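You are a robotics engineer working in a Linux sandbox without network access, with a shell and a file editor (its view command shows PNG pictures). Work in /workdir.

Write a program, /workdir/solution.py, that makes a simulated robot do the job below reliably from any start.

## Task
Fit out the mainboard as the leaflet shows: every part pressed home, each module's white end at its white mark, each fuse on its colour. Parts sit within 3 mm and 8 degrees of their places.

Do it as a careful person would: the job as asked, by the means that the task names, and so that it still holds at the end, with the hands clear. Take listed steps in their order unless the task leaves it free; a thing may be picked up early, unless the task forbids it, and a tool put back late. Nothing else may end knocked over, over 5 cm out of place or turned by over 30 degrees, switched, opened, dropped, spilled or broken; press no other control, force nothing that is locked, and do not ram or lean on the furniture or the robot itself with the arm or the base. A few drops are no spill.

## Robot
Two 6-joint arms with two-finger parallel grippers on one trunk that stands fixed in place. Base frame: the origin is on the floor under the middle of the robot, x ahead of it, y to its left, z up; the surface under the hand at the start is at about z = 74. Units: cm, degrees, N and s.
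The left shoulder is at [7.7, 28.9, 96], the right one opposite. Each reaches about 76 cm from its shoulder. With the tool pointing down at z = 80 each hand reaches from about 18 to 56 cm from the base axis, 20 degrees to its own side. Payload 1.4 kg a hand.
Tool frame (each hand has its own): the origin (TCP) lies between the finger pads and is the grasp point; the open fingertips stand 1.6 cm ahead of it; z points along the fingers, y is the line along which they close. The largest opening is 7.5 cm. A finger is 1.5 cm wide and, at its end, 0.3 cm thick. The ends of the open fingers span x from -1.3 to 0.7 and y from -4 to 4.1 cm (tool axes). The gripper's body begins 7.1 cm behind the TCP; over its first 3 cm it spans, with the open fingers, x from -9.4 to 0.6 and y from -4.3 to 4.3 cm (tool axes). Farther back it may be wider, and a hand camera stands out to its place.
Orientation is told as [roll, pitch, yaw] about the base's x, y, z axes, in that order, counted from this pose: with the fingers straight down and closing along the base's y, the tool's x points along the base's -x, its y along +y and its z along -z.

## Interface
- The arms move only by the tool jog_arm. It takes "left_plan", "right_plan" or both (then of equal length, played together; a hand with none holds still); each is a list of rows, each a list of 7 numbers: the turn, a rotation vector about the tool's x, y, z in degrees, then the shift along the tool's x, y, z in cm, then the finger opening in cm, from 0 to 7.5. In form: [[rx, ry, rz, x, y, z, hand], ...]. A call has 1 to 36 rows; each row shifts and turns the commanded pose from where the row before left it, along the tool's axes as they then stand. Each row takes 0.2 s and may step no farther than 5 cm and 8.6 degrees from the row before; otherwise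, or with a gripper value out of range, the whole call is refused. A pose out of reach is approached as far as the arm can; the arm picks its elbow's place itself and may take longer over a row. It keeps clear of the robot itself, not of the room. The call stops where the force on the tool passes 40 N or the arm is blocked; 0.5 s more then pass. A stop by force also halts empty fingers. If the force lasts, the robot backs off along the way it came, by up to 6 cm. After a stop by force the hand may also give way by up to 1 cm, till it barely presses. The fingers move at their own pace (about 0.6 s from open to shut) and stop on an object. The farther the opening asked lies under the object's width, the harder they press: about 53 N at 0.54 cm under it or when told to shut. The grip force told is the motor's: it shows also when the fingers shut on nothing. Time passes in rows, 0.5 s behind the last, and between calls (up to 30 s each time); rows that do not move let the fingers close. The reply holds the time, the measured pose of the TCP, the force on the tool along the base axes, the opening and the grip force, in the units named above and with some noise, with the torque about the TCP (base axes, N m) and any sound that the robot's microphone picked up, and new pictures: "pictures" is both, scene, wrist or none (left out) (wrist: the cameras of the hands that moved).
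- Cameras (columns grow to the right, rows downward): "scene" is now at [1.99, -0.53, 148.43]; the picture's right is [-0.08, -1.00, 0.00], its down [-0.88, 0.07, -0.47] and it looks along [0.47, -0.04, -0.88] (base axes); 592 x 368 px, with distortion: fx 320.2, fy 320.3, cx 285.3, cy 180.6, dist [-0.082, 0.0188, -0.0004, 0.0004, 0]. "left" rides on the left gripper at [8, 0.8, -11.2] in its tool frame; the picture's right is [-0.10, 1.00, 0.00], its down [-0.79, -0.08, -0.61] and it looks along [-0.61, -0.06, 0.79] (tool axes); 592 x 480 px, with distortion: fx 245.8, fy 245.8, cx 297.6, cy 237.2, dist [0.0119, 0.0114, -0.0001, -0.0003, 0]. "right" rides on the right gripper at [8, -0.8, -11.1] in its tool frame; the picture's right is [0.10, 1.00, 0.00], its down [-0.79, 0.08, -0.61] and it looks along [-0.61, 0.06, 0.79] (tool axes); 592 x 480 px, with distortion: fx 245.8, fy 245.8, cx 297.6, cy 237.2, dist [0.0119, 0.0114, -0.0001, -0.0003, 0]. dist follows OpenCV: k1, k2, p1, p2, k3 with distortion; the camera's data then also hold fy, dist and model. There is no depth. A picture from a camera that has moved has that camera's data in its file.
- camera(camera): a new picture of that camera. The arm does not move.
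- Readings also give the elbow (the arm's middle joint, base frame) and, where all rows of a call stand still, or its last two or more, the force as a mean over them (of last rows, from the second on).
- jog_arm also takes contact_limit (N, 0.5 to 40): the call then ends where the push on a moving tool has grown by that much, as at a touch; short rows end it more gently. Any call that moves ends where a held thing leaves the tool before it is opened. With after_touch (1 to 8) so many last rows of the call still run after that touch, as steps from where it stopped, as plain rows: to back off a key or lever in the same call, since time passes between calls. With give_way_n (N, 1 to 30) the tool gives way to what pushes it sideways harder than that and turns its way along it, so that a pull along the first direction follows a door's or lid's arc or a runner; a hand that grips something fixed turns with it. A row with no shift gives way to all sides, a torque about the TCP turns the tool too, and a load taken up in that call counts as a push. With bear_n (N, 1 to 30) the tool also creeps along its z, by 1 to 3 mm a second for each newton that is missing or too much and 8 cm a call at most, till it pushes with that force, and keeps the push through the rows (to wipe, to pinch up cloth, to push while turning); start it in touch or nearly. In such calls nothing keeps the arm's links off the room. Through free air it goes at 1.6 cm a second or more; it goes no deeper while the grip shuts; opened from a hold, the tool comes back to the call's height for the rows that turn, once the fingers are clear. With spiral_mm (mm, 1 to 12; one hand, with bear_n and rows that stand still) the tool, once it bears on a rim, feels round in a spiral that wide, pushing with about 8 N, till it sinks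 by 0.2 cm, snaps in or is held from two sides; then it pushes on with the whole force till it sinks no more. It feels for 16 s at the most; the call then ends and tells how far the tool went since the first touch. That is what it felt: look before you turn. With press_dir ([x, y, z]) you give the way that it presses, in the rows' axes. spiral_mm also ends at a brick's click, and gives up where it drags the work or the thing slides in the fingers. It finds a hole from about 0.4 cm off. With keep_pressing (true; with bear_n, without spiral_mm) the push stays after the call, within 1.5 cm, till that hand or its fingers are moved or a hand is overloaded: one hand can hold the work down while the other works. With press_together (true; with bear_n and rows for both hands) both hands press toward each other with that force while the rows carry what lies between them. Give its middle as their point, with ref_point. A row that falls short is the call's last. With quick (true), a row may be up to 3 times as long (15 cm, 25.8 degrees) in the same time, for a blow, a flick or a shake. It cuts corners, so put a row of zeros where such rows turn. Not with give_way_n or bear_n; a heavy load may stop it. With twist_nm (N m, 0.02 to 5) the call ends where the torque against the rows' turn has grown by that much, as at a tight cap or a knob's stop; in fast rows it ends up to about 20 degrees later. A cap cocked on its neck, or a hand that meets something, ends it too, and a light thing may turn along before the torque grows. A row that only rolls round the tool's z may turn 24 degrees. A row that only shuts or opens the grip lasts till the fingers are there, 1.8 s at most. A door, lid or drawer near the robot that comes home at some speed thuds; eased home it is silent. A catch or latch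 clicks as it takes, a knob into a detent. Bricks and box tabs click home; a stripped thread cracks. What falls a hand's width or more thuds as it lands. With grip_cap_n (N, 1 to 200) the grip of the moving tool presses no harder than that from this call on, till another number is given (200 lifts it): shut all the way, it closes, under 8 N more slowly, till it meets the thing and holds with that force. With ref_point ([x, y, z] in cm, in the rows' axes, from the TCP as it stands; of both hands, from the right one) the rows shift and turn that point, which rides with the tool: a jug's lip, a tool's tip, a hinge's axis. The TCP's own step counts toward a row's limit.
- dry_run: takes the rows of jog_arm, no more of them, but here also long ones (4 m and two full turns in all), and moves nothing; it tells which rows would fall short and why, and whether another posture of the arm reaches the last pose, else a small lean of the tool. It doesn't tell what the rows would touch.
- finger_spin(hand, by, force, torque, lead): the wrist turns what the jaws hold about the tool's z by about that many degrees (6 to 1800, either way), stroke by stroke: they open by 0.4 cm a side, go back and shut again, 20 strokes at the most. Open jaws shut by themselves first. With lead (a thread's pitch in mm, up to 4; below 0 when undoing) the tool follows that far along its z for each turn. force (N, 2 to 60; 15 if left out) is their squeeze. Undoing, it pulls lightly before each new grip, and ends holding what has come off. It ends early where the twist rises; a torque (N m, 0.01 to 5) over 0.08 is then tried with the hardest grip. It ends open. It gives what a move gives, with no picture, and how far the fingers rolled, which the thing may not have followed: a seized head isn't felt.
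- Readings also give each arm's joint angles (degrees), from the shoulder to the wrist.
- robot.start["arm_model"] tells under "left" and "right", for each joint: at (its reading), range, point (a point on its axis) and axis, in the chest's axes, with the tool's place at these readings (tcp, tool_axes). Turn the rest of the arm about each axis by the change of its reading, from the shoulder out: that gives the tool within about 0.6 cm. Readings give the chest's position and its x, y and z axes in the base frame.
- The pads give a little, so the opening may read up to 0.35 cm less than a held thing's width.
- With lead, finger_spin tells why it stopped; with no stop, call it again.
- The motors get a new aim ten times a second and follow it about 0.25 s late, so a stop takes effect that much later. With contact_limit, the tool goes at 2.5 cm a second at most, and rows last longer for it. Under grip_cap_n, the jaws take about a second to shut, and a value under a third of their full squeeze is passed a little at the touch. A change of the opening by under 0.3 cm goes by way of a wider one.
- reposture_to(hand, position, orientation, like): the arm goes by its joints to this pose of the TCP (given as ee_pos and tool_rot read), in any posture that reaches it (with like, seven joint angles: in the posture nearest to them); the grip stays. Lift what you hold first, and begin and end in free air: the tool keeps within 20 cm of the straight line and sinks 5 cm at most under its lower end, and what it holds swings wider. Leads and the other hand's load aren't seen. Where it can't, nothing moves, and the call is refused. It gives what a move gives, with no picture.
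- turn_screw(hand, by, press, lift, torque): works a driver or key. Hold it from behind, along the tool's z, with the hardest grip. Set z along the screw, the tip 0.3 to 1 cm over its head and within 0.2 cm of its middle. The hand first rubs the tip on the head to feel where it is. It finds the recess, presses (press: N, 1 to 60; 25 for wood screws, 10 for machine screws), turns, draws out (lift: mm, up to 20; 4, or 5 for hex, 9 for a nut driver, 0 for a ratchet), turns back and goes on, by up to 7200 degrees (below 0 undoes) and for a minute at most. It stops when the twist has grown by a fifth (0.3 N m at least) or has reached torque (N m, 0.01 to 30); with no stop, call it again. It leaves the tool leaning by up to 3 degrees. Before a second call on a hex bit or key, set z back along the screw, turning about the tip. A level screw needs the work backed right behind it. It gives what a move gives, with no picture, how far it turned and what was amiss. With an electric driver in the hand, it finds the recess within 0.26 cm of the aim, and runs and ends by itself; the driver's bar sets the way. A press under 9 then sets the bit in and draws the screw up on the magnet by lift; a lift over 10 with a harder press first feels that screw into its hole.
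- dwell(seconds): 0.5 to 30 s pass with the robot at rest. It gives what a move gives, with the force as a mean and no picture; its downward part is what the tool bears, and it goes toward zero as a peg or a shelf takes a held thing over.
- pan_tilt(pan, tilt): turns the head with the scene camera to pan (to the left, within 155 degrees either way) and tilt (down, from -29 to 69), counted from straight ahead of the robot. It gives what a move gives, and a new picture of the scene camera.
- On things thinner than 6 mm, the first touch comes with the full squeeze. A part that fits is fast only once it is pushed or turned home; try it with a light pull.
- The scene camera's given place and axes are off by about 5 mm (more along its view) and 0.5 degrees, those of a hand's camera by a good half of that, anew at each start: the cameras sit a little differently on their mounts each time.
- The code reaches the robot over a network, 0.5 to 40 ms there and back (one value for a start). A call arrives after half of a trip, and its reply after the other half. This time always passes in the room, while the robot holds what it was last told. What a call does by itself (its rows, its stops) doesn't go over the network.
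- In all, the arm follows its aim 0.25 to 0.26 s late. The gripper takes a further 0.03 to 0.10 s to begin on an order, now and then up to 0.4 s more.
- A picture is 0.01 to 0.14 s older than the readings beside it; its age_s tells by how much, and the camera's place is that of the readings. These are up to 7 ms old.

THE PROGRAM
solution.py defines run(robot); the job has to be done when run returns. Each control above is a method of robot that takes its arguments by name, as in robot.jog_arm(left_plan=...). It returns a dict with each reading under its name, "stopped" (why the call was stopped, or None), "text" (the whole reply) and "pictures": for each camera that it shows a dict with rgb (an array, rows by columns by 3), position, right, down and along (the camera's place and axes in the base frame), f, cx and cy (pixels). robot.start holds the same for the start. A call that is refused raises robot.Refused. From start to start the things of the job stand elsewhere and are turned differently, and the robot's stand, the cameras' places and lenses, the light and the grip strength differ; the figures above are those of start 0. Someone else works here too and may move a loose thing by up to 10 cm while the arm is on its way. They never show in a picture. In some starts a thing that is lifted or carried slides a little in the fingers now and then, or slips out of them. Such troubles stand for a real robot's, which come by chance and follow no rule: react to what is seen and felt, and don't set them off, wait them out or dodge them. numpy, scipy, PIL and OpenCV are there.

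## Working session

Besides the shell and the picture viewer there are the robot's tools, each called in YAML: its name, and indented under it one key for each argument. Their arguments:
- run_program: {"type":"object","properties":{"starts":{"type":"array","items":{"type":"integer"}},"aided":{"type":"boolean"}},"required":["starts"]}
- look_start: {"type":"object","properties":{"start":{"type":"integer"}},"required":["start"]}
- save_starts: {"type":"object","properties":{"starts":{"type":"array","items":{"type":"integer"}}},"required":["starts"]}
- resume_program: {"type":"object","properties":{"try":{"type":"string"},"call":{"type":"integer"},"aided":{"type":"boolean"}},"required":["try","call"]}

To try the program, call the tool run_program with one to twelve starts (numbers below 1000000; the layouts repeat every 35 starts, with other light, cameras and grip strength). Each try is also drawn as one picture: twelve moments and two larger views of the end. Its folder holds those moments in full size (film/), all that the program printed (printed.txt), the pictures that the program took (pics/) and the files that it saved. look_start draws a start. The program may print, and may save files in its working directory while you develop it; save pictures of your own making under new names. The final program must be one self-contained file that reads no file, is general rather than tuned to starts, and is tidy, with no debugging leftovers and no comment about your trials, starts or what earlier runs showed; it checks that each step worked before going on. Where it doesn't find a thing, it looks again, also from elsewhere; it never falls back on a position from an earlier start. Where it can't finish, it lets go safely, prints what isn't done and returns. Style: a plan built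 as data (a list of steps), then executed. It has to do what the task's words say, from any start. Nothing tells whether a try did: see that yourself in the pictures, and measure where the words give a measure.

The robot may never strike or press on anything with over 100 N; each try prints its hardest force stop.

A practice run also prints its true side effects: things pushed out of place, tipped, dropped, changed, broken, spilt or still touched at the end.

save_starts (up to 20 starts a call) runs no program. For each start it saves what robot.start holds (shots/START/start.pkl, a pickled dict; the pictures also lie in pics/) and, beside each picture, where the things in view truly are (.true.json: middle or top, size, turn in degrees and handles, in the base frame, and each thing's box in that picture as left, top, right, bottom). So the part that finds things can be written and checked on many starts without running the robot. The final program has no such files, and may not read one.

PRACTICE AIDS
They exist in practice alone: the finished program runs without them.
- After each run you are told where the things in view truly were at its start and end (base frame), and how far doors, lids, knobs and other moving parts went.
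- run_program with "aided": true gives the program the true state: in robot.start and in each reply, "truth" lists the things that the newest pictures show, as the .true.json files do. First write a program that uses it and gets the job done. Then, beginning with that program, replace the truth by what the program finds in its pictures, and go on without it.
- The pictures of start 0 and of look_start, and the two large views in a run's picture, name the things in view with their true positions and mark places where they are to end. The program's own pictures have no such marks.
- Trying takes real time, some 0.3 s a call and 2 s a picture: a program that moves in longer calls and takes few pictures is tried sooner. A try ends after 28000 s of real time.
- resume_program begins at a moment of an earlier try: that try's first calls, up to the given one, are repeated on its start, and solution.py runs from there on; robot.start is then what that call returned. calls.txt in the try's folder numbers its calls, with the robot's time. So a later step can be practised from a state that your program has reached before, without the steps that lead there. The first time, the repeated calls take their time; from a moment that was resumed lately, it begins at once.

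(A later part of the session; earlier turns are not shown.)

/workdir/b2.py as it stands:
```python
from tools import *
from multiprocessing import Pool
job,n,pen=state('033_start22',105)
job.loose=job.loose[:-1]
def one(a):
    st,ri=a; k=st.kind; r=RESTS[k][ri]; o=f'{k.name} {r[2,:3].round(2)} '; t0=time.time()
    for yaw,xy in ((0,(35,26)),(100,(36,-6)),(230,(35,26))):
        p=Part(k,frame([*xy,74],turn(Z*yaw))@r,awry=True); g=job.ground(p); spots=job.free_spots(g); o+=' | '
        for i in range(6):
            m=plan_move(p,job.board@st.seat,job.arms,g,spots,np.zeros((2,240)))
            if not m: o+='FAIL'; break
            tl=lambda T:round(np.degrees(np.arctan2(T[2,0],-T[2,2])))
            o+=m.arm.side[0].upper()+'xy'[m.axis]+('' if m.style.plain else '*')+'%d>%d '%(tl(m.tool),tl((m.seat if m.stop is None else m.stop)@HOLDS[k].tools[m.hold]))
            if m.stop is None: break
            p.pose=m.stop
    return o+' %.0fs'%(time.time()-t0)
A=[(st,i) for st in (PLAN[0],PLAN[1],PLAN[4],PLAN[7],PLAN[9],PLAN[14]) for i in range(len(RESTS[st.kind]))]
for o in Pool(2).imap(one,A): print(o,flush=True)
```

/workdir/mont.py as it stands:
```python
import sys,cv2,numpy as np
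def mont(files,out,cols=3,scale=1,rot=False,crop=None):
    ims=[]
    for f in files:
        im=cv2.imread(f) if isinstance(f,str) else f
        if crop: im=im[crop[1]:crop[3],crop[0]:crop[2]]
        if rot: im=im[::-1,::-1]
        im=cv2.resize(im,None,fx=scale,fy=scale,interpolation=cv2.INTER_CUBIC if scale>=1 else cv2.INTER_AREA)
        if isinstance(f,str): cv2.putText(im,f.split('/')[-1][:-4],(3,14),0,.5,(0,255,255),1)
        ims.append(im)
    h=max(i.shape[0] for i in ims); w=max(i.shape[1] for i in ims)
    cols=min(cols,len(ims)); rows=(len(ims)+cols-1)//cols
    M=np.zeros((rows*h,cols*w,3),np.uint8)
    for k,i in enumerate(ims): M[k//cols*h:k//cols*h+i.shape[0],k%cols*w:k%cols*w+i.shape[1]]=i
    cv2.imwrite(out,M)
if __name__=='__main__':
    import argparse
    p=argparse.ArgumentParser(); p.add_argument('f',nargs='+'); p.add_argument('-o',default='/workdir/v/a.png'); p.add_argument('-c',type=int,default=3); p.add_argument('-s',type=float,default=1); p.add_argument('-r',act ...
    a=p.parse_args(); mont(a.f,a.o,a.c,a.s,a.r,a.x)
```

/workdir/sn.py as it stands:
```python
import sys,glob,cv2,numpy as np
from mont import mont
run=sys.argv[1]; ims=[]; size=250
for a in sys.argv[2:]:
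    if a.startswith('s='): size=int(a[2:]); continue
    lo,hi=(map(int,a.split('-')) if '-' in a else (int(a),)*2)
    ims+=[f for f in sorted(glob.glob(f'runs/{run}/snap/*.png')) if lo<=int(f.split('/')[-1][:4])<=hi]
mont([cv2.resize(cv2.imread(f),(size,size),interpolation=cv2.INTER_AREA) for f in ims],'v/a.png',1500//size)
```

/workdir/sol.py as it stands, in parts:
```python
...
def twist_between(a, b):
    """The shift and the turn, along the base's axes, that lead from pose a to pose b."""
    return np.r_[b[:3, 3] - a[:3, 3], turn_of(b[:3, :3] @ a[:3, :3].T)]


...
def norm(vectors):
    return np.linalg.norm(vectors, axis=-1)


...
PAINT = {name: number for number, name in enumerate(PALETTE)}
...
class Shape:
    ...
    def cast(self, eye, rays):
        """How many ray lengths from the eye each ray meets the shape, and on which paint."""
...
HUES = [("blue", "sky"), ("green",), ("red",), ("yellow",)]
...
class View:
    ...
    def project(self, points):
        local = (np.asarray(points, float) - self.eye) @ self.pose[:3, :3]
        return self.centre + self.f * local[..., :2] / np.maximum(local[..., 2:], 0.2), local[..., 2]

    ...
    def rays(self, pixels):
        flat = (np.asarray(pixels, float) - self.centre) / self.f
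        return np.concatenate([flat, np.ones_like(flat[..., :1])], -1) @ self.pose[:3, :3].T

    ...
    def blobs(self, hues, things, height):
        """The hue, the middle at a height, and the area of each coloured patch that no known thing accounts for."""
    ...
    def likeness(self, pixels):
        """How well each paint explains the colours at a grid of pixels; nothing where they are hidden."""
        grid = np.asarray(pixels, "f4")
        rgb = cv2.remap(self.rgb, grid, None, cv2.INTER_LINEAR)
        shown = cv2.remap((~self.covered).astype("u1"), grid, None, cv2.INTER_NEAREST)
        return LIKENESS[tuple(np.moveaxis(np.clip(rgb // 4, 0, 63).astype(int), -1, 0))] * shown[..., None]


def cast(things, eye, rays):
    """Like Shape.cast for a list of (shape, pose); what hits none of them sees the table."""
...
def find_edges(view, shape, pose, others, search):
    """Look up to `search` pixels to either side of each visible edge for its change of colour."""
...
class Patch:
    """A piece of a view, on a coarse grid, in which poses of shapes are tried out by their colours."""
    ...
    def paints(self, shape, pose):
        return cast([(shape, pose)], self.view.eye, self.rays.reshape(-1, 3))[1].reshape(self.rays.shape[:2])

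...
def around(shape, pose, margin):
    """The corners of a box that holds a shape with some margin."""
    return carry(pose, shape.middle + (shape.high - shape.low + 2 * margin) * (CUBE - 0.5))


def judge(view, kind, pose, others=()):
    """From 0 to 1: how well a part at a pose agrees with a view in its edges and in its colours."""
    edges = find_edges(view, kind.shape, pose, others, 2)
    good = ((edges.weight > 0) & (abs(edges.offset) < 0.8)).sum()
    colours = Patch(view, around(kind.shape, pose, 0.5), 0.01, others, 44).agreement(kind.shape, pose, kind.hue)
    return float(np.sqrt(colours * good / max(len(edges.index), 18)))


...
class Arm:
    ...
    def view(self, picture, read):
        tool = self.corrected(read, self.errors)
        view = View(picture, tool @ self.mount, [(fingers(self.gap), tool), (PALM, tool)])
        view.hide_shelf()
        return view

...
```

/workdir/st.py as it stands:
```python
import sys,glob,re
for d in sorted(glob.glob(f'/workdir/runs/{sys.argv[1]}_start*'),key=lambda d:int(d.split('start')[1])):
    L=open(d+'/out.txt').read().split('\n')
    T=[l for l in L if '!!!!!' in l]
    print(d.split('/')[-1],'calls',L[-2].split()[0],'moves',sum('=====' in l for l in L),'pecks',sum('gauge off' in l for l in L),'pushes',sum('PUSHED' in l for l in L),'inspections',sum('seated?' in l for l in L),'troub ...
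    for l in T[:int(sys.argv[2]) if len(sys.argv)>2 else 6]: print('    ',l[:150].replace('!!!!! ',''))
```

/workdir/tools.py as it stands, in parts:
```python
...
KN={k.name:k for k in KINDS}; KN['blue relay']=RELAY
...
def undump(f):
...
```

```bash
cd /workdir && sed -i 's/st,ri=a; k=st.kind/si,ri=a; st=PLAN[si]; k=st.kind/; s/^A=.*/A=[(s,i) for s in (0,1,4,7,9,14) for i in range(len(RESTS[PLAN[s].kind]))]/' b2.py && timeout 570 python3 b2.py 2>&1 | cut -c1-220
```

```text
screen module [0. 0. 1.]  | Lx0>0  | Ly-24>-24 Lx0>0  | Ly12>12  2s
screen module [0.7  0.   0.71]  | Ly-20>24  | Ry20>-24 Lx6>6  | Ly2>-42 Lx0>0  9s
screen module [-0.7   0.    0.71]  | Ly26>-18  | Ly*4>4 Ly26>-18  | Ly26>-18  5s
screen module [-0.  0. -1.]  | FAIL | FAIL | FAIL 13s
processor module [0. 0. 1.]  | Lx0>0  | Ly-12>-12 Lx0>0  | Ly12>12  2s
processor module [-0.02  0.   -1.  ]  | FAIL | FAIL | FAIL 8s
driver module [0. 0. 1.]  | Ly0>0  | Ry-12>-12  | Ly6>6  0s
driver module [ 0.    0.99 -0.11]  | FAIL | FAIL | FAIL 11s
driver module [ 0.   -0.99 -0.11]  | FAIL | FAIL | FAIL 16s
driver module [-0.99  0.   -0.13]  | FAIL | FAIL | FAIL 10s
driver module [ 0.88  0.   -0.48]  | FAIL | FAIL | FAIL 16s
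driver module [-0.  0. -1.]  | FAIL | FAIL | FAIL 17s
relay [0. 0. 1.]  | Ly0>0  | Ly-12>-12  | Ly0>0  0s
relay [1. 0. 0.]  | Ly-48>42 Ly6>6  | Ry24>24 Ry-48>42 Ry-6>-6  | Ly0>0 Ry-48>42 Ry-6>-6  27s
relay [0. 1. 0.]  | Lx6>6 Lx42>-48  | Lx*6>6 Lx-48>42 Ly-6>-6  | Lx-48>42 Ly-6>-6  27s
relay [ 0. -1.  0.]  | Lx-6>-6 Lx42>-48  | Rx*-48>42 Ry-6>-6  | Lx6>6 Lx42>-48  28s
relay [-1.  0.  0.]  | Ly0>0 Ry-48>42 Ry-6>-6  | FAIL | Ly-48>42 Ly6>6  17s
relay [-0.  0. -1.]  | Lx0>0 Lx42>-48 Rx-48>42 Ry-6>-6  | Ry*6>6 Rx42>-48 Lx-48>42 Ly-6>-6  | Lx0>0 Lx42>-48 Rx-48>42 Ry-6>-6  48s
red fuse [1.   0.   0.06]  | FAIL | FAIL | FAIL 11s
red fuse [0.   1.   0.06]  | Lx-3>-3 Lx39>-48  | Lx*3>3 Lx3>3 Lx39>-48  | Lx-3>-3 Lx3>3 Lx39>-48  6s
red fuse [ 0.   -1.    0.06]  | Lx-9>-9 Lx39>-48  | Rx*-39>-39 Rx39>-48  | Lx3>3 Lx39>-48  5s
red fuse [-1.    0.    0.06]  | FAIL | FAIL | FAIL 12s
red fuse [-0.  0. -1.]  | FAIL | FAIL | FAIL 12s
terminal plug [0. 0. 1.]  | Ly-6>-6  | Ly-36>-36  | Ly-6>-6  0s
terminal plug [1. 0. 0.]  | Ly0>0 Ly-48>42 Ly-6>-6  | Ry24>24 Ry42>-48  | Ly6>6 Ly42>-48  31s
terminal plug [0. 1. 0.]  | Lx6>6 Lx42>-48  | Lx*-6>-6 Lx-48>42  | Lx-48>42  27s
terminal plug [ 0. -1.  0.]  | Lx0>0 Lx-48>42  | Lx*0>0 Lx42>-48  | Lx6>6 Lx42>-48  32s
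terminal plug [-1.  0.  0.]  | Ly6>6 Ly42>-48  | FAIL | Ly-48>42 Ly-6>-6  16s
terminal plug [-0.  0. -1.]  | Lx0>0 Lx42>-48 Rx-48>42 Ry-18>-18  | Ry-48>42 Ry0>0 Ry42>-48  | Ry-48>42 Ry0>0 Ry42>-48  52s
```

```bash
cd /workdir && grep -l 'left the tool' runs/*/log.txt; grep -h 'left the tool' runs/*/log.txt | cut -c1-60 | head; for r in 025 026 031 033; do python3 st.py $r 3; done; ls runs/031_start3; cat runs/031_start3/printed.txt | head; ls runs/031_start3/*.json 2>/dev/null
```

```text
runs/033_start22/log.txt
62 r 6 [ 0.1  -0.06  0.01 -0.36  1.87 -3.03] g0.00 {} -> [21
025_start0 calls [138] moves 6 pecks 2 pushes 0 inspections 0 troubles 11
     [51] screen module the right hand fell short
     [52] screen module the right hand fell short
     [64] screen module the right hand fell short
025_start2 calls [95] moves 3 pecks 0 pushes 0 inspections 0 troubles 13
     [50] screen module the left hand fell short
     [51] screen module the left hand fell short
     [52] screen module the left hand fell short
025_start3 calls [820] moves 35 pecks 77 pushes 15 inspections 13 troubles 20
     [53] screen module the screen module is no longer where it was
     [54] screen module the left hand fell short
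     [55] screen module the left hand fell short
025_start22 calls [65] moves 1 pecks 0 pushes 0 inspections 0 troubles 16
     [50] screen module the left hand fell short
     [51] screen module the left hand fell short
     [52] screen module the left hand fell short
026_start0 calls [425] moves 12 pecks 28 pushes 6 inspections 5 troubles 9
     [202] sits wrongly [-0.23 -0.44 -0.06 -1.03  0.6   0.48]
     [215] driver module 2 the driver module sits too badly in the fingers
     [242] driver module 2 the driver module sits too badly in the fingers
026_start2 calls [733] moves 20 pecks 71 pushes 23 inspections 13 troubles 5
     [124] screen module the screen module does not enter its socket
     [181] processor module the processor module is not between the fingers
     [533] red fuse the red fuse is not in its socket
026_start3 calls [817] moves 25 pecks 77 pushes 22 inspections 11 troubles 13
     [62] screen module the screen module is no longer where it was
     [96] screen module the screen module is not between the fingers
     [199] screen module the screen module does not enter its socket
026_start22 calls [431] moves 12 pecks 56 pushes 14 inspections 4 troubles 9
     [113] screen module the screen module does not enter its socket
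     [219] driver module 1 the driver module is not in its socket
     [234] driver module 1 the driver module is no longer where it was
031_start0 calls [892] moves 29 pecks 129 pushes 35 inspections 21 troubles 7
     [428] red fuse the red fuse does not enter its socket
     [490] red fuse the red fuse does not enter its socket
     [544] blue fuse the blue fuse is not between the fingers
031_start2 calls [893] moves 25 pecks 116 pushes 42 inspections 13 troubles 6
     [78] processor module the processor module is no longer where it was
     [344] relay 1 the relay does not enter its socket
     [415] relay 1 the relay does not enter its socket
031_start3 calls [734] moves 26 pecks 82 pushes 20 inspections 24 troubles 1
     [410] red fuse the red fuse does not enter its socket
031_start11 calls [1144] moves 43 pecks 168 pushes 59 inspections 12 troubles 17
     [305] driver module 4 the driver module does not enter its socket
     [466] relay 2 the relay does not enter its socket
     [530] red fuse the red fuse is not between the fingers
031_start17 calls [693] moves 21 pecks 58 pushes 22 inspections 17 troubles 7
     [372] relay 2 the relay is not in its socket
     [438] relay 2 the relay is not in its socket
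     [451] relay 2 the relay is no longer where it was
031_start22 calls [894] moves 29 pecks 118 pushes 32 inspections 12 troubles 16
     [213] driver module 4 the driver module does not enter its socket
     [272] driver module 4 the driver module does not enter its socket
     [400] sits wrongly [ 0.09 -0.49 -0.09  2.02 -1.52  1.33]
033_start1 calls [737] moves 19 pecks 25 pushes 4 inspections 20 troubles 16
     [62] red fuse something new lies in the way
     [192] blue fuse the blue fuse does not enter its socket
     [251] yellow fuse the yellow fuse is not in the hand
033_start2 calls [268] moves 16 pecks 13 pushes 3 inspections 3 troubles 3
     [160] yellow fuse the yellow fuse is no longer where it was
     [187] yellow fuse the yellow fuse is not in the hand
     [209] yellow fuse the yellow fuse is not in the hand
033_start11 calls [199] moves 7 pecks 15 pushes 4 inspections 5 troubles 0
033_start12 calls [249] moves 8 pecks 10 pushes 3 inspections 6 troubles 1
     [120] blue fuse something new lies in the way
033_start20 calls [233] moves 7 pecks 16 pushes 4 inspections 4 troubles 1
     [61] red fuse something new lies in the way
033_start22 calls [468] moves 17 pecks 7 pushes 2 inspections 11 troubles 9
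     [63] red fuse stopped in row 3 (right hand): the held thing left the tool; the commanded pose is now the measured one
     [95] red fuse the red fuse is no longer where it was
     [150] sits wrongly [ 1.66  1.31 -1.43 -2.28 -0.85 -0.06]
033_start29 calls [182] moves 5 pecks 18 pushes 3 inspections 6 troubles 0
033_start30 calls [193] moves 5 pecks 10 pushes 3 inspections 5 troubles 0
calls.txt
film
film.png
log.txt
out.txt
pics
printed.txt
snap
solution.py
red fuse: the red fuse does not enter its socket
The mainboard is fitted out.
```

```bash
cd /workdir && awk -F'[][]' '$2>=55 && $2<=78' runs/033_start20/out.txt | cut -c1-170 | head -30; awk -F'[][]' '$2>=112 && $2<=135' runs/033_start12/out.txt | cut -c1-170 | head -20; ls runs/033_start20/pics | head -5;  ls runs/033_start20/pics | wc -l; grep -n '^6[01] \|^59 ' runs/033_start20/log.txt | cut -c1-200; grep '=====' runs/033_start{2,12,20,29}/out.txt | cut -c1-170
```

```text
[55]   rack 0.99 157 [-0.04 -0.09 -0.13  0.09 -0.03 -0.25] 0.95
[55] look [0.89 0.89] [-0.02 -0.11 -0.1   0.79 -0.34  0.01] tips over foot 0.08 F 7.30 off [ 0.09  0.15  0.06 -0.84  0.08 -0.03]
[59]   held [0.24 0.47] 0.47 1 [ 0.21 -0.03  0.1   0.03 -0.17 -0.05] gap 1.77
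[59]   left behind? 0.47 0.48
[59]   rack 0.97 168 [-0.05 -0.02  0.18 -0.07  0.1   0.  ] 1.00
[61]   held [0.46 0.38] 0.46 0 [-0.  0.  0.  0.  0.  0.] gap 1.77
[61] !!!!! red fuse something new lies in the way
[64] set down 6.70 [ 0.04 -0.13 -0.32 -0.03 -0.17 -0.07]
[67] scan 5 cover [0.88 0.98 1.   1.  ]
[77] racks [0.34] []
[77]   board 0.99 145 [-0.02 -0.06 -0.31 -0.11  0.41 -0.25]
[77]   board 0.92 156 [-0.03  0.22 -0.35  0.16  0.07 -0.04]
[77]   board 0.84 289 [ 0.03  0.22 -0.44  0.28  0.45  0.13]
[77]   board 0.54 22 [-0.11  0.34 -0.15 -0.03  0.03  0.24]
[77]   board 0.80 240 [-0.31  0.01 -0.27  0.86  0.41 -0.18]
[77] seed [31.06 26.59] 60 3 ('red fuse', array([31.22, 26.51, 74.  ]), np.float64(0.93))
[77] ===== red fuse left axis 0 tilt 2.91 [31.12 26.63 74.26] 0.93 (0.8, 0, 0, 0) cost 11.71 stop [28.25 28.29]
[112]   held [0.24 0.43] 0.43 1 [-0.2   0.04 -0.04  0.13 -0.25 -0.23] gap 1.86
[112]   left behind? 0.43 0.09
[114]   held [0.57 0.52] 0.57 0 [ 0.    0.    0.    0.   -0.   -0.01] gap 1.85
[115] set down 3.70 [ 0.04  0.11 -0.43  0.23  0.05  0.32]
[118] ===== blue fuse right axis 0 tilt -44.79 [ 25.29 -10.64  74.24] 1.00 (0.8, 0, 0, 0) cost 3.12 stop None
[120] hover 0.95 0.95 [-0.06 -0.28 -0.23 -1.56 -0.07  4.95] [(0.95, [85.0, 4.0, 4.0])]
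[120] !!!!! blue fuse something new lies in the way
[120] scan 5 cover [0.94 0.98 1.   1.  ]
[130] racks [0.86 0.87 0.78 0.86] [[25.6, 0.4], [25.5, 0.3], [25.6, 0.2]]
[130]   board 0.94 705 [-0.1   0.21  0.06  0.21  0.49  0.17]
[130]   board 0.94 417 [-0.18  0.21 -0.01  0.    0.65  0.33]
[130]   board 0.92 603 [-0.12  0.16  0.09  0.41  0.22  0.4 ]
[130]   board 0.98 282 [-0.04  0.06  0.    0.4   0.57  0.01]
[130]   board 0.94 721 [-0.14  0.08  0.12  0.25  0.11  0.35]
[130] seed [ 23.29 -14.28] 60 3 ('blue fuse', array([ 23.27, -14.46,  74.42]), np.float64(0.3))
[130] seed [ 25.15 -10.8 ] 60 3 ('blue fuse', array([ 25.34, -10.6 ,  74.16]), np.float64(0.98))
[130] seed [24.55 -1.56] 504 3 ('yellow fuse', array([24.52, -2.07, 75.  ]), np.float64(0.93))
[130] seed [ 23.   -14.34] 60 3 ('blue fuse', array([ 23.22, -14.52,  74.33]), np.float64(0.29))
[130] seed [ 37.04 -11.31] 0 3 []
[130] seed [ 37.32 -10.41] 0 3 []
000_left.json
000_left.png
000_right.json
000_right.png
000_scene.json
188
59:59 camera {'camera': 'left'} t None 0.9s
60:60 l 8 [  2.38 -22.56 -24.24  -2.26   6.03  -1.21] g0.00 {} -> [29.18, 25.32, 79.37] [-2.5, -10.0, 87.5] F [0.0, 1.4, 2.3] g 1.77 57.5 None t 173.1 3.8s []
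61:61 camera {'camera': 'left'} t None 1.9s
runs/033_start2/out.txt:[49] ===== red fuse right axis 0 tilt 8.38 [27.17  5.67 74.25] 0.94 (0.8, 0, 0, 0) cost 12.71 stop [ 41.19 -15.58]
runs/033_start2/out.txt:[66] ===== red fuse left axis 0 tilt 38.79 [ 40.21 -15.74  74.24] 1.00 (0.8, 0, 0, 0) cost 9.68 stop None
runs/033_start2/out.txt:[100] ===== blue fuse right axis 0 tilt -3.75 [26.97 -7.46 74.25] 0.97 (0.8, 0, 0, 0) cost 11.54 stop [ 31.08 -18.15]
runs/033_start2/out.txt:[117] ===== blue fuse right axis 0 tilt 38.79 [ 30.59 -17.29  74.24] 1.00 (0.8, 0, 0, 0) cost 8.99 stop None
runs/033_start2/out.txt:[151] ===== yellow fuse left axis 0 tilt -1.76 [30.59 19.24 75.03] 0.81 (0.8, 0, 0, 0) cost 8.80 stop [35.37  3.98]
runs/033_start2/out.txt:[154] ===== yellow fuse left axis 1 tilt 21.42 [30.21 17.68 75.28] 0.81 (0.8, 30, 0, 0.15) cost 22.69 stop [29.42 -8.69]
runs/033_start2/out.txt:[156] ===== yellow fuse left axis 1 tilt -15.02 [29.62 18.36 75.4 ] 0.81 (0.8, -45, 0, 0.15) cost 22.80 stop [28.77 33.42]
runs/033_start2/out.txt:[158] ===== yellow fuse left axis 0 tilt -4.93 [30.28 19.53 74.83] 0.81 (0.8, 0, 0, 0) cost 9.83 stop [35.87 13.48]
runs/033_start2/out.txt:[170] ===== yellow fuse right axis 0 tilt -25.90 [30.05 17.65 75.43] 0.75 (0.8, 0, 0, 0) cost 9.01 stop [ 47.37 -11.48]
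runs/033_start2/out.txt:[173] ===== yellow fuse left axis 0 tilt -11.11 [29.73 17.48 75.65] 0.75 (0.8, 0, 0, 0) cost 4.38 stop None
runs/033_start2/out.txt:[176] ===== yellow fuse left axis 0 tilt 1.27 [30.57 19.51 74.86] 0.75 (0.8, 0, 0, 0) cost 10.12 stop [35.87 13.48]
runs/033_start2/out.txt:[178] ===== yellow fuse right axis 0 tilt -40.53 [30.34 18.84 75.28] 0.75 (0.8, 0, 1, 0) cost 12.34 stop [ 42.58 -11.23]
runs/033_start2/out.txt:[199] ===== yellow fuse left axis 0 tilt 1.55 [30.09 18.5  74.85] 0.81 (0.8, 0, 0, 0) cost 10.72 stop [34.13  3.98]
runs/033_start2/out.txt:[201] ===== yellow fuse left axis 0 tilt 8.80 [30.34 18.89 74.85] 0.81 (0.8, 0, 0, 0) cost 8.24 stop [35.87 13.48]
runs/033_start2/out.txt:[221] ===== yellow fuse right axis 0 tilt -21.43 [30.23 19.22 74.6 ] 0.94 (0.8, 0, 0, 0.3) cost 12.37 stop [ 41.08 -16.23]
runs/033_start2/out.txt:[242] ===== yellow fuse right axis 0 tilt -44.79 [ 40.23 -15.99  74.24] 1.00 (0.8, 0, 0, 0) cost 3.99 stop None
runs/033_start12/out.txt:[49] ===== red fuse right axis 0 tilt -3.94 [ 33.13 -28.1   74.26] 0.95 (0.8, 0, 0, 0) cost 5.76 stop [ 49.19 -26.08]
runs/033_start12/out.txt:[66] ===== red fuse right axis 0 tilt -44.79 [ 48.21 -26.35  74.24] 1.00 (0.8, 0, 0, 0) cost 3.18 stop None
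runs/033_start12/out.txt:[102] ===== blue fuse right axis 0 tilt 25.63 [ 22.97 -15.02  74.27] 0.97 (0.8, 0, 0, 0) cost 7.51 stop [25.25 -9.79]
runs/033_start12/out.txt:[118] ===== blue fuse right axis 0 tilt -44.79 [ 25.29 -10.64  74.24] 1.00 (0.8, 0, 0, 0) cost 3.12 stop None
runs/033_start12/out.txt:[130] ===== blue fuse right axis 0 tilt 2.47 [ 25.31 -10.6   74.25] 0.98 (0.8, 0, 0, 0) cost 8.22 stop [ 49.19 -26.08]
runs/033_start12/out.txt:[146] ===== blue fuse right axis 0 tilt -44.79 [ 48.37 -26.21  74.24] 1.00 (0.8, 0, 0, 0) cost 5.45 stop None
runs/033_start12/out.txt:[181] ===== yellow fuse right axis 0 tilt -0.36 [24.48 -2.09 75.15] 0.93 (0.8, 0, 0, 0) cost 10.20 stop [ 53.25 -24.29]
runs/033_start12/out.txt:[201] ===== yellow fuse right axis 0 tilt -44.79 [ 53.27 -25.28  74.24] 1.00 (0.8, 0, 0, 0) cost 2.99 stop None
runs/033_start20/out.txt:[49] ===== red fuse left axis 0 tilt 15.97 [33.3  19.53 74.62] 0.88 (0.8, 0, 0, 0) cost 12.71 stop [28.25 23.29]
runs/033_start20/out.txt:[77] ===== red fuse left axis 0 tilt 2.91 [31.12 26.63 74.26] 0.93 (0.8, 0, 0, 0) cost 11.71 stop [28.25 28.29]
runs/033_start20/out.txt:[93] ===== red fuse left axis 0 tilt 38.79 [28.16 29.16 74.24] 1.00 (0.8, 0, 0, 0) cost 9.00 stop None
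runs/033_start20/out.txt:[122] ===== blue fuse left axis 0 tilt -9.63 [30.17  5.15 74.25] 0.98 (0.8, 0, 0, 0) cost 11.59 stop [31.58 24.35]
runs/033_start20/out.txt:[138] ===== blue fuse left axis 0 tilt 38.79 [31.12 25.19 74.24] 1.00 (0.8, 0, 0, 0) cost 8.99 stop None
runs/033_start20/out.txt:[164] ===== yellow fuse left axis 0 tilt 2.93 [25.53  8.84 74.26] 0.81 (0.8, 0, 0, 0) cost 11.56 stop [28.25 28.29]
runs/033_start20/out.txt:[184] ===== yellow fuse left axis 0 tilt 38.79 [28.3  29.3  74.24] 1.00 (0.8, 0, 0, 0) cost 8.99 stop None
runs/033_start29/out.txt:[51] ===== red fuse right axis 0 tilt -45.54 [37.28 -1.87 74.26] 0.94 (0.8, 0, 0, 0) cost 3.19 stop None
runs/033_start29/out.txt:[88] ===== blue fuse right axis 0 tilt -44.80 [ 53.83 -15.79  74.23] 0.94 (0.8, 0, 0, 0) cost 2.99 stop None
runs/033_start29/out.txt:[129] ===== yellow fuse right axis 0 tilt -2.78 [42.38 -0.95 74.67] 0.88 (0.8, 0, 0, 0) cost 8.62 stop [ 40.87 -22.48]
runs/033_start29/out.txt:[131] ===== yellow fuse right axis 0 tilt -9.74 [42.26 -0.82 74.94] 0.88 (0.8, 0, 0, 0) cost 7.94 stop [ 39.87 -27.48]
runs/033_start29/out.txt:[146] ===== yellow fuse right axis 0 tilt -44.79 [ 39.28 -26.9   74.24] 1.00 (0.8, 0, 0, 0) cost 2.95 stop None
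```

```bash
cd /workdir && python3 sn.py 033_start2 150-235; awk -F'[][]' '$2>=150 && $2<=235' runs/033_start2/out.txt | grep 'hover\|seed\|!!!' | cut -c1-260
```

```text
[154] hover 0.67 0.77 [  0.07  -2.87  -0.5  -99.6   15.42 -78.07] [(0.77, [-9.0, -64.0, -41.0]), (0.73, [-146.0, 43.0, -86.0]), (0.71, [100.0, -30.0, 143.0]), (0.7, [4.0, -73.0, -22.0])]
[156] hover 0.50 0.88 [  -1.97    1.54   -0.45   23.79   27.11 -157.59] [(0.88, [77.0, -28.0, 148.0]), (0.75, [-12.0, -120.0, -21.0])]
[158] hover 0.64 0.92 [  1.89   1.4   -0.48  65.42 -57.31 -52.29] [(0.92, [100.0, -15.0, -14.0]), (0.92, [72.0, -9.0, -24.0]), (0.91, [99.0, -21.0, 2.0]), (0.82, [66.0, -21.0, -4.0])]
[160] hover None None None []
[160] !!!!! yellow fuse the yellow fuse is no longer where it was
[170] seed [30.1  19.14] 504 3 ('yellow fuse', array([30.58, 18.91, 73.96]), np.float64(0.2))
[170] seed [30.27 18.49] 504 3 ('yellow fuse', array([30.12, 18.15, 74.34]), np.float64(0.75))
[170] seed [41.49 15.61] 0 3 []
[173] hover 0.73 0.87 [  0.1    1.38  -0.33  87.69 -17.68   8.65] [(0.89, [75.0, -14.0, -13.0]), (0.88, [75.0, -12.0, -13.0]), (0.88, [75.0, -12.0, -14.0]), (0.87, [3.0, -19.0, 166.0])]
[176] hover 0.77 0.90 [   1.09    2.77    0.03  -35.38 -131.43  110.78] [(0.9, [100.0, -14.0, -16.0]), (0.88, [80.0, -14.0, -12.0]), (0.83, [73.0, -1.0, -32.0]), (0.78, [24.0, 170.0, 37.0])]
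[178] hover 0.69 0.89 [ -0.41  -1.21   1.33  47.69 139.47 101.74] [(0.89, [147.0, -22.0, -8.0]), (0.89, [-24.0, -166.0, 47.0]), (0.79, [88.0, -29.0, -2.0]), (0.79, [84.0, -32.0, -2.0])]
[181] hover 0.82 0.82 [-0.08  0.47  0.06 -0.11 -0.03  3.13] [(0.82, [66.0, -12.0, -14.0]), (0.78, [16.0, 132.0, 112.0]), (0.78, [79.0, 15.0, -6.0]), (0.77, [63.0, -69.0, -42.0])]
[187] !!!!! yellow fuse the yellow fuse is not in the hand
[199] seed [30.19 18.86] 504 3 ('yellow fuse', array([30.07, 18.53, 75.1 ]), np.float64(0.81))
[199] seed [40.7  15.72] 0 3 []
[201] hover 0.70 0.90 [   0.74    2.1    -0.21  -25.64  -18.78 -174.35] [(0.9, [63.0, -4.0, -16.0]), (0.9, [63.0, -9.0, -15.0]), (0.89, [144.0, -22.0, -6.0]), (0.89, [-25.0, -166.0, 51.0])]
[203] hover 0.71 0.71 [ 0.07 -0.03  0.01 -0.11 -0.25 -3.2 ] [(0.78, [78.0, -7.0, -27.0]), (0.77, [86.0, -20.0, -17.0]), (0.76, [163.0, -23.0, -8.0]), (0.76, [-24.0, -171.0, 22.0])]
[209] !!!!! yellow fuse the yellow fuse is not in the hand
[221] seed [30.15 18.82] 504 3 ('yellow fuse', array([30.38, 19.26, 74.17]), np.float64(0.94))
[224] hover 0.86 0.86 [ 0.06  0.15  0.14 -0.01  0.06  0.08] [(0.86, [86.0, -15.0, -13.0])]
```

View /workdir/v/a.png

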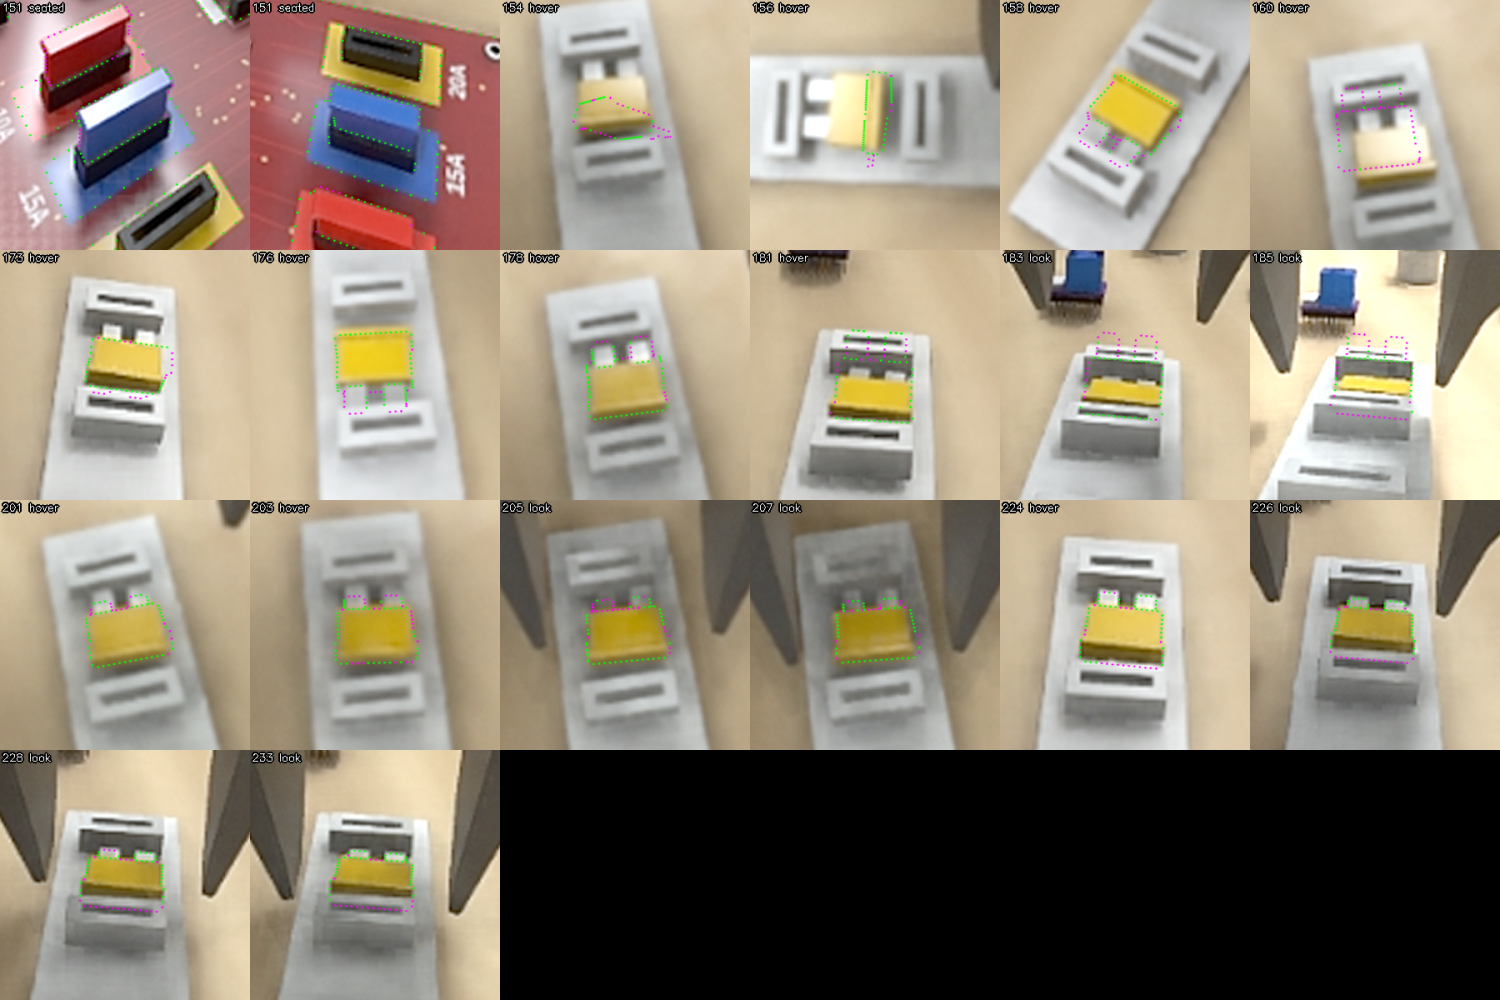

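```bash
cd /workdir && cat > b3.py <<'E'
from tools import *
import glob,sys
from multiprocessing import Pool
def evid(view,kind,pose,others):
    p=Patch(view,around(kind.shape,pose,0.3),0.01,others,44); paints=p.paints(kind.shape,pose)
    r0,behind=cast(others,view.eye,p.rays.reshape(-1,3)); r1=cast([(kind.shape,pose)],view.eye,p.rays.reshape(-1,3))[0]
    L=p.likeness[p.inner].reshape(-1,len(PAINT)); paints=paints.ravel(); body=(r1<r0)&(paints!=PAINT['pin'])&(paints!=behind)&(L.sum(1)>0)
    a,b=L[body,paints[body]],L[body,behind[body]]
    e=find_edges(view,kind.shape,pose,others,2); g=(abs(e.offset)<.8)
    return (a-b).sum()/(abs(a-b).sum()+1e-6), (a-b).mean(), (e.weight*g).sum()/max(len(e.index),18), judge(view,kind,pose,others)
def one(f):
    n,views,board,pose,others,seat=undump(f); k=KN[n]
    off=twist_between(board@seat,pose)
    E=np.array([evid(v,k,pose,others) for v in views]); E0=np.array([evid(v,k,board@seat,others) for v in views])
    return f"{f.split('/')[1]} {f.split('/')[-1][:4]} {n[:6]} off {off[:3]} {norm(off[3:]):.0f} ratio {E[:,0]} mean {E[:,1]} edge {E[:,2]} q {E[:,3]} seat {E0[:,0]}"
F=sorted(glob.glob('runs/03[13]_*/snap/*seated.pkl'))
open('b3.out','w').write('\n'.join(Pool(2).map(one,F))+'\n')
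E
timeout 560 python3 b3.py; wc -l b3.out; python3 - <<'E'
import re
L=open('/workdir/b3.out').read().split('\n')[:-1]
def v(l,k): return [float(x) for x in re.search(k+r' \[(.*?)\]',l)[1].split()]
for l in sorted(L,key=lambda l:sum(v(l,'ratio')))[:75]: print(l.replace('_start','_')[:170])
E
```

```text
159 b3.out
031_17 0369 relay off [-0.08  0.12  0.38] 1 ratio [-1. -1.] mean [-0.86 -0.78] edge [0.17 0.39] q [0.12 0.15] seat [-1. -1.]
031_17 0372 relay off [-0.09  0.14  0.42] 2 ratio [-1. -1.] mean [-0.78 -0.87] edge [0.38 0.16] q [0.15 0.11] seat [-1. -1.]
031_17 0435 relay off [-0.09  0.09  0.42] 3 ratio [-1. -1.] mean [-0.88 -0.79] edge [0.28 0.32] q [0.14 0.14] seat [-1. -1.]
031_17 0438 relay off [-0.11  0.13  0.47] 4 ratio [-1. -1.] mean [-0.79 -0.86] edge [0.33 0.26] q [0.14 0.14] seat [-1. -1.]
031_17 0500 relay off [-0.14 -0.04  0.33] 1 ratio [-1. -1.] mean [-0.68 -0.65] edge [0.15 0.23] q [0.1  0.15] seat [-1. -1.]
031_17 0503 relay off [-0.04  0.06  0.15] 1 ratio [-1. -1.] mean [-0.64 -0.63] edge [0.25 0.06] q [0.15 0.07] seat [-1. -1.]
031_17 0533 relay off [-0.08  0.07  0.21] 2 ratio [-1. -1.] mean [-0.66 -0.6 ] edge [0.17 0.05] q [0.13 0.08] seat [-1. -1.]
031_17 0536 relay off [-0.02 -0.06  0.1 ] 0 ratio [-1. -1.] mean [-0.61 -0.77] edge [0.09 0.17] q [0.09 0.11] seat [-1. -1.]
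033_1 0488 yellow off [-0.04  0.01 -0.07] 6 ratio [-0.96 -0.76] mean [-0.74 -0.54] edge [0.6 0.6] q [0.2  0.45] seat [-0.97 -0.81]
033_1 0413 yellow off [-0.03  0.02 -0.2 ] 1 ratio [-1.   -0.69] mean [-0.64 -0.48] edge [0.44 0.59] q [0.17 0.41] seat [-1.   -0.73]
033_1 0653 yellow off [-0.01 -0.11  0.46] 1 ratio [-0.8  -0.84] mean [-0.59 -0.61] edge [0.35 0.67] q [0.37 0.3 ] seat [-0.8  -0.81]
033_1 0734 yellow off [-0.05  0.11  0.01] 0 ratio [-0.98 -0.57] mean [-0.65 -0.39] edge [0.18 0.32] q [0.16 0.28] seat [-1.   -0.59]
033_1 0491 yellow off [-0.23 -0.14  0.55] 6 ratio [-0.82 -0.72] mean [-0.63 -0.48] edge [0.24 0.73] q [0.37 0.4 ] seat [-0.83 -0.66]
033_1 0650 yellow off [-0.16  0.1  -0.48] 1 ratio [-0.98 -0.55] mean [-0.66 -0.36] edge [0.3  0.86] q [0.17 0.49] seat [-0.99 -0.81]
033_1 0718 yellow off [-0.15 -0.14  0.38] 0 ratio [-0.8  -0.73] mean [-0.6  -0.45] edge [0.65 0.61] q [0.5  0.31] seat [-0.81 -0.67]
033_1 0476 yellow off [-0.18 -0.13  0.41] 0 ratio [-0.82 -0.7 ] mean [-0.6 -0.4] edge [0.6  0.65] q [0.48 0.33] seat [-0.81 -0.65]
033_1 0565 yellow off [-0.01  0.03  0.03] 0 ratio [-0.7  -0.81] mean [-0.4  -0.53] edge [0.32 0.02] q [0.25 0.05] seat [-0.71 -0.8 ]
033_1 0636 yellow off [-0.15 -0.09  0.34] 1 ratio [-0.78 -0.71] mean [-0.58 -0.43] edge [0.61 0.38] q [0.5  0.23] seat [-0.79 -0.66]
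033_1 0410 yellow off [-0.14 -0.13  0.04] 1 ratio [-0.28 -0.99] mean [-0.18 -0.64] edge [0.49 0.6 ] q [0.45 0.2 ] seat [-0.56 -1.  ]
033_22 0338 red fu off [-0.01  0.06 -0.09] 4 ratio [-0.57 -0.11] mean [-0.26 -0.06] edge [0.15 0.62] q [0.34 0.54] seat [-0.61 -0.  ]
033_22 0281 red fu off [ 0.06 -0.2   0.22] 1 ratio [-0.83  0.46] mean [-0.26  0.18] edge [0.39 0.32] q [0.3  0.49] seat [-0.8   0.35]
033_22 0284 red fu off [ 0.16 -0.04 -0.24] 1 ratio [ 0.44 -0.74] mean [ 0.2 -0.2] edge [0.58 0.31] q [0.57 0.25] seat [ 0.38 -0.81]
033_22 0222 red fu off [ 0.14 -0.06 -0.22] 1 ratio [ 0.44 -0.72] mean [ 0.2 -0.2] edge [0.54 0.34] q [0.54 0.27] seat [ 0.4 -0.8]
033_1 0639 yellow off [-0.42  0.26 -1.26] 4 ratio [ 0.09 -0.3 ] mean [ 0.06 -0.22] edge [0.67 0.78] q [0.58 0.67] seat [-0.67 -0.81]
033_1 0479 yellow off [-0.38  0.34 -1.26] 3 ratio [ 0.08 -0.24] mean [ 0.06 -0.18] edge [0.55 0.83] q [0.49 0.71] seat [-0.66 -0.8 ]
033_22 0150 red fu off [ 1.68  1.27 -1.43] 2 ratio [ 0.98 -0.99] mean [ 0.23 -0.11] edge [0.3  0.22] q [0.48 0.58] seat [-0.83  0.34]
031_22 0885 red fu off [0. 0. 0.] 0 ratio [0. 0.] mean [nan nan] edge [0. 0.] q [0. 0.] seat [0. 0.]
031_22 0892 red fu off [0. 0. 0.] 0 ratio [0. 0.] mean [nan nan] edge [0. 0.] q [0. 0.] seat [0. 0.]
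033_22 0335 red fu off [-0.05  0.12  0.04] 0 ratio [ 0.72 -0.52] mean [ 0.38 -0.24] edge [0.37 0.09] q [0.47 0.28] seat [ 0.75 -0.59]
033_1 0721 yellow off [-0.31  0.29 -1.28] 6 ratio [ 0.25 -0.05] mean [ 0.16 -0.04] edge [0.52 0.78] q [0.49 0.68] seat [-0.67 -0.8 ]
033_22 0322 red fu off [ 0.02 -0.14  0.6 ] 6 ratio [ 0.63 -0.29] mean [ 0.34 -0.13] edge [0.49 0.25] q [0.53 0.37] seat [ 0.03 -0.25]
033_22 0319 red fu off [-0.02 -0.18  0.55] 7 ratio [-0.05  0.54] mean [-0.01  0.27] edge [0.22 0.53] q [0.28 0.48] seat [-0.3 -0. ]
033_22 0219 red fu off [ 0.27  0.31 -1.35] 4 ratio [1. 0.] mean [0.53  nan] edge [0.18 0.78] q [0.21 0.61] seat [-0.86  0.37]
033_1 0568 yellow off [-0.27  0.09 -0.68] 21 ratio [1.   0.02] mean [0.78 0.01] edge [0.53 0.55] q [0.62 0.63] seat [-0.8  -0.95]
033_1 0737 yellow off [-0.08  0.5  -0.71] 9 ratio [1.   0.03] mean [0.87 0.02] edge [0.67 0.41] q [0.66 0.43] seat [-0.6  -0.95]
033_1 0553 yellow off [-0.25  0.55 -0.79] 7 ratio [1.   0.04] mean [0.58 0.02] edge [0.6  0.56] q [0.57 0.43] seat [-0.65 -0.95]
033_1 0110 red fu off [0.05 0.12 0.38] 3 ratio [0.41 0.88] mean [0.3  0.41] edge [0.45 0.8 ] q [0.53 0.45] seat [1.   0.89]
031_3 0503 blue f off [-0.11  0.09  0.27] 4 ratio [0.63 0.97] mean [0.5  0.68] edge [0.45 0.77] q [0.56 0.46] seat [0.97 0.99]
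033_12 0102 red fu off [ 0.08 -0.04 -0.04] 2 ratio [1.   0.67] mean [0.79 0.24] edge [0.67 0.83] q [0.61 0.48] seat [1.  0.7]
031_3 0088 screen off [ 0.02 -0.    0.02] 1 ratio [0.86 0.84] mean [0.56 0.63] edge [0.9  0.82] q [0.82 0.8 ] seat [0.88 0.86]
031_3 0579 termin off [0.04 0.01 0.15] 3 ratio [0.73 0.97] mean [0.52 0.64] edge [0.96 0.72] q [0.87 0.77] seat [0.87 0.97]
033_1 0119 red fu off [ 0.04 -0.02 -0.02] 1 ratio [1.   0.73] mean [0.81 0.19] edge [0.95 0.57] q [0.72 0.35] seat [1.   0.74]
031_2 0076 screen off [ 0.   -0.01  0.11] 1 ratio [0.88 0.86] mean [0.7  0.49] edge [0.87 0.86] q [0.85 0.78] seat [0.93 0.89]
031_3 0612 termin off [0.04 0.03 0.14] 3 ratio [0.76 0.99] mean [0.54 0.68] edge [0.98 0.73] q [0.85 0.78] seat [0.87 0.97]
031_11 0078 screen off [0.03 0.01 0.05] 2 ratio [0.9  0.87] mean [0.61 0.7 ] edge [0.9  0.87] q [0.84 0.85] seat [0.9 0.9]
033_11 0114 red fu off [-0.05 -0.02 -0.03] 2 ratio [1.   0.78] mean [0.81 0.32] edge [0.95 0.77] q [0.71 0.46] seat [1.   0.77]
033_12 0172 blue f off [-0.25  0.08  0.44] 3 ratio [0.81 0.97] mean [0.6  0.49] edge [0.46 0.86] q [0.58 0.53] seat [0.96 0.96]
031_17 0076 screen off [-0.02  0.01  0.02] 1 ratio [0.91 0.88] mean [0.62 0.71] edge [0.91 0.85] q [0.84 0.87] seat [0.92 0.88]
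031_22 0072 screen off [-0.01 -0.   -0.01] 1 ratio [0.9 0.9] mean [0.65 0.68] edge [0.92 0.87] q [0.86 0.84] seat [0.9  0.89]
031_0 0091 screen off [0.   0.07 0.09] 3 ratio [0.88 0.95] mean [0.52 0.38] edge [0.75 0.61] q [0.75 0.56] seat [0.88 0.9 ]
031_0 0760 termin off [ 0.19  0.03 -0.12] 3 ratio [0.9  0.94] mean [0.66 0.62] edge [0.91 0.63] q [0.86 0.76] seat [0.88 0.89]
031_0 0784 termin off [-0.03  0.02  0.11] 1 ratio [0.85 1.  ] mean [0.62 0.84] edge [0.96 0.88] q [0.88 0.87] seat [0.88 1.  ]
031_0 0540 red fu off [-0.03  0.06 -0.11] 1 ratio [1.   0.88] mean [0.91 0.46] edge [0.83 0.69] q [0.74 0.52] seat [1.   0.86]
031_2 0189 driver off [-0.03  0.04 -0.02] 3 ratio [0.91 0.98] mean [0.52 0.54] edge [0.45 0.71] q [0.55 0.6 ] seat [0.94 0.98]
031_17 0168 driver off [-0.03  0.01  0.08] 1 ratio [0.9 1. ] mean [0.62 0.69] edge [0.43 0.54] q [0.58 0.68] seat [0.92 1.  ]
031_0 0158 driver off [ 0.03  0.01 -0.05] 2 ratio [0.92 0.99] mean [0.47 0.64] edge [0.44 0.71] q [0.59 0.67] seat [0.96 0.99]
031_0 0531 red fu off [-0.07  0.12  0.16] 1 ratio [0.92 0.99] mean [0.82 0.55] edge [0.74 0.89] q [0.73 0.45] seat [1. 1.]
031_22 0150 driver off [0.06 0.   0.08] 4 ratio [0.92 0.99] mean [0.52 0.51] edge [0.52 0.63] q [0.57 0.6 ] seat [0.97 1.  ]
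031_0 0824 termin off [-0.04 -0.12  0.11] 5 ratio [0.92 1.  ] mean [0.72 0.74] edge [0.76 0.56] q [0.8  0.78] seat [0.94 1.  ]
031_0 0883 termin off [-0.14 -0.05  0.47] 4 ratio [0.99 0.93] mean [0.8  0.66] edge [0.6  0.83] q [0.79 0.84] seat [1.   0.89]
031_11 0143 driver off [-0.06 -0.03 -0.07] 4 ratio [0.93 0.99] mean [0.56 0.53] edge [0.65 0.44] q [0.62 0.53] seat [0.94 0.95]
031_3 0146 driver off [-0.05 -0.02  0.06] 1 ratio [0.95 0.97] mean [0.52 0.59] edge [0.37 0.55] q [0.54 0.63] seat [0.94 0.98]
033_30 0109 red fu off [-0.08 -0.03  0.01] 2 ratio [1.   0.92] mean [0.81 0.25] edge [0.97 0.38] q [0.61 0.31] seat [1.  0.9]
031_17 0143 driver off [-0.04  0.02 -0.01] 2 ratio [0.95 0.98] mean [0.63 0.7 ] edge [0.43 0.62] q [0.58 0.64] seat [0.95 0.98]
031_2 0454 relay off [0.03 0.02 0.14] 6 ratio [0.94 0.99] mean [0.73 0.65] edge [0.9  0.57] q [0.86 0.65] seat [0.99 0.97]
031_0 0126 proces off [-0.03 -0.02  0.03] 2 ratio [0.95 0.99] mean [0.67 0.77] edge [0.97 0.63] q [0.81 0.83] seat [0.95 0.99]
031_0 0183 driver off [0.02 0.04 0.12] 2 ratio [0.94 1.  ] mean [0.56 0.69] edge [0.42 0.71] q [0.54 0.68] seat [0.97 1.  ]
031_0 0226 driver off [ 0.   -0.01 -0.03] 2 ratio [0.95 0.99] mean [0.64 0.47] edge [0.59 0.63] q [0.66 0.59] seat [0.97 0.98]
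031_11 0183 driver off [-0.02  0.01  0.02] 1 ratio [0.95 0.99] mean [0.55 0.58] edge [0.5  0.69] q [0.61 0.62] seat [0.96 0.99]
031_17 0119 proces off [-0.   -0.01  0.03] 1 ratio [0.95 0.99] mean [0.64 0.81] edge [0.93 0.82] q [0.82 0.89] seat [0.96 0.99]
031_17 0213 driver off [-0.    0.1  -0.02] 6 ratio [0.94 1.  ] mean [0.49 0.58] edge [0.48 0.67] q [0.53 0.63] seat [0.98 0.99]
031_2 0158 driver off [-0.02 -0.01 -0.  ] 2 ratio [0.96 0.98] mean [0.66 0.59] edge [0.41 0.66] q [0.56 0.66] seat [0.97 0.98]
031_3 0193 driver off [0.03 0.1  0.01] 5 ratio [0.94 1.  ] mean [0.53 0.72] edge [0.4 0.5] q [0.55 0.66] seat [0.99 1.  ]
031_3 0301 relay off [ 0.04 -0.01  0.14] 6 ratio [0.94 1.  ] mean [0.75 0.69] edge [0.59 0.39] q [0.7  0.55] seat [0.98 0.98]
033_12 0093 red fu off [0.02 0.11 0.28] 2 ratio [0.94 1.  ] mean [0.79 0.52] edge [0.98 0.81] q [0.84 0.51] seat [1.   0.99]/workdir/b3.py:10: RuntimeWarning: Mean of empty slice.
  return (a-b).sum()/(abs(a-b).sum()+1e-6), (a-b).mean(), (e.weight*g).sum()/max(len(e.index),18), judge(view,kind,pose,others)
numpy/_core/_methods.py:144: RuntimeWarning: invalid value encountered in divide
  ret = ret.dtype.type(ret / rcount)
```

```bash
cd /workdir && cat > b4.py <<'E'
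from tools import *
n,v,tool,gap,pose,others=undump('runs/033_start12/snap/0120_hover.pkl')
im=np.clip(v.rgb,0,255).astype('u1')[:,:,::-1].copy()
for hue,spot,area in v.blobs(HUES,[*others,(KN[n].shape,pose)],75):
    if area>0.2: print(hue,spot,area); cv2.circle(im,tuple(v.project(spot)[0].astype(int).tolist()),14,(0,0,255),1)
cv2.imwrite('v/a.png',cv2.resize(im[::-1,::-1],None,fx=2,fy=2))
E
python3 b4.py
```

```text
('blue', 'sky') [ 22.97 -14.36  75.  ] 4.266022112453708
('blue', 'sky') [86.79 89.4  75.  ] 3.0930698341619323
('blue', 'sky') [26.41 64.62 75.  ] 3.486774947184863
('blue', 'sky') [121.75 150.77  75.  ] 6.352466510385941
('blue', 'sky') [4473.84 9051.85  684.85] 4148.686792815932
('green',) [38.71 28.65 75.  ] 6.728770988079107
('green',) [69.93 55.05 75.  ] 1.6902964327136012
('green',) [116.89 125.76  75.  ] 3.6731424285522984
('green',) [5333.19 9078.49  432.3 ] 3984.459046916124
('red',) [ 42.29 -10.62  75.  ] 0.3211927842005964
('red',) [46.96 -4.5  75.  ] 0.21106470037020217
('red',) [48.43 -1.4  75.  ] 0.3503760461357168
('red',) [48.44 48.91 75.  ] 23.21985311727106
('red',) [83.23 72.37 75.  ] 2.7804282642433327
('red',) [70.15 60.1  75.  ] 1.1640799244642834
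('red',) [26.38 40.9  75.  ] 2.497198452848429
('red',) [69.46 79.38 75.  ] 2.6124799276986033
('red',) [31.09 77.68 75.  ] 5.548825885651975
('red',) [4618.74 9020.17  367.61] 12418.542661292417
('red',) [8116.24 9524.94 2349.01] 19816.745340403402
('yellow',) [45.76 27.88 75.  ] 7.973685684114106
('yellow',) [86.32 82.21 75.  ] 1.9285852759649225
('yellow',) [122.18 141.89  75.  ] 5.268974169353309
```

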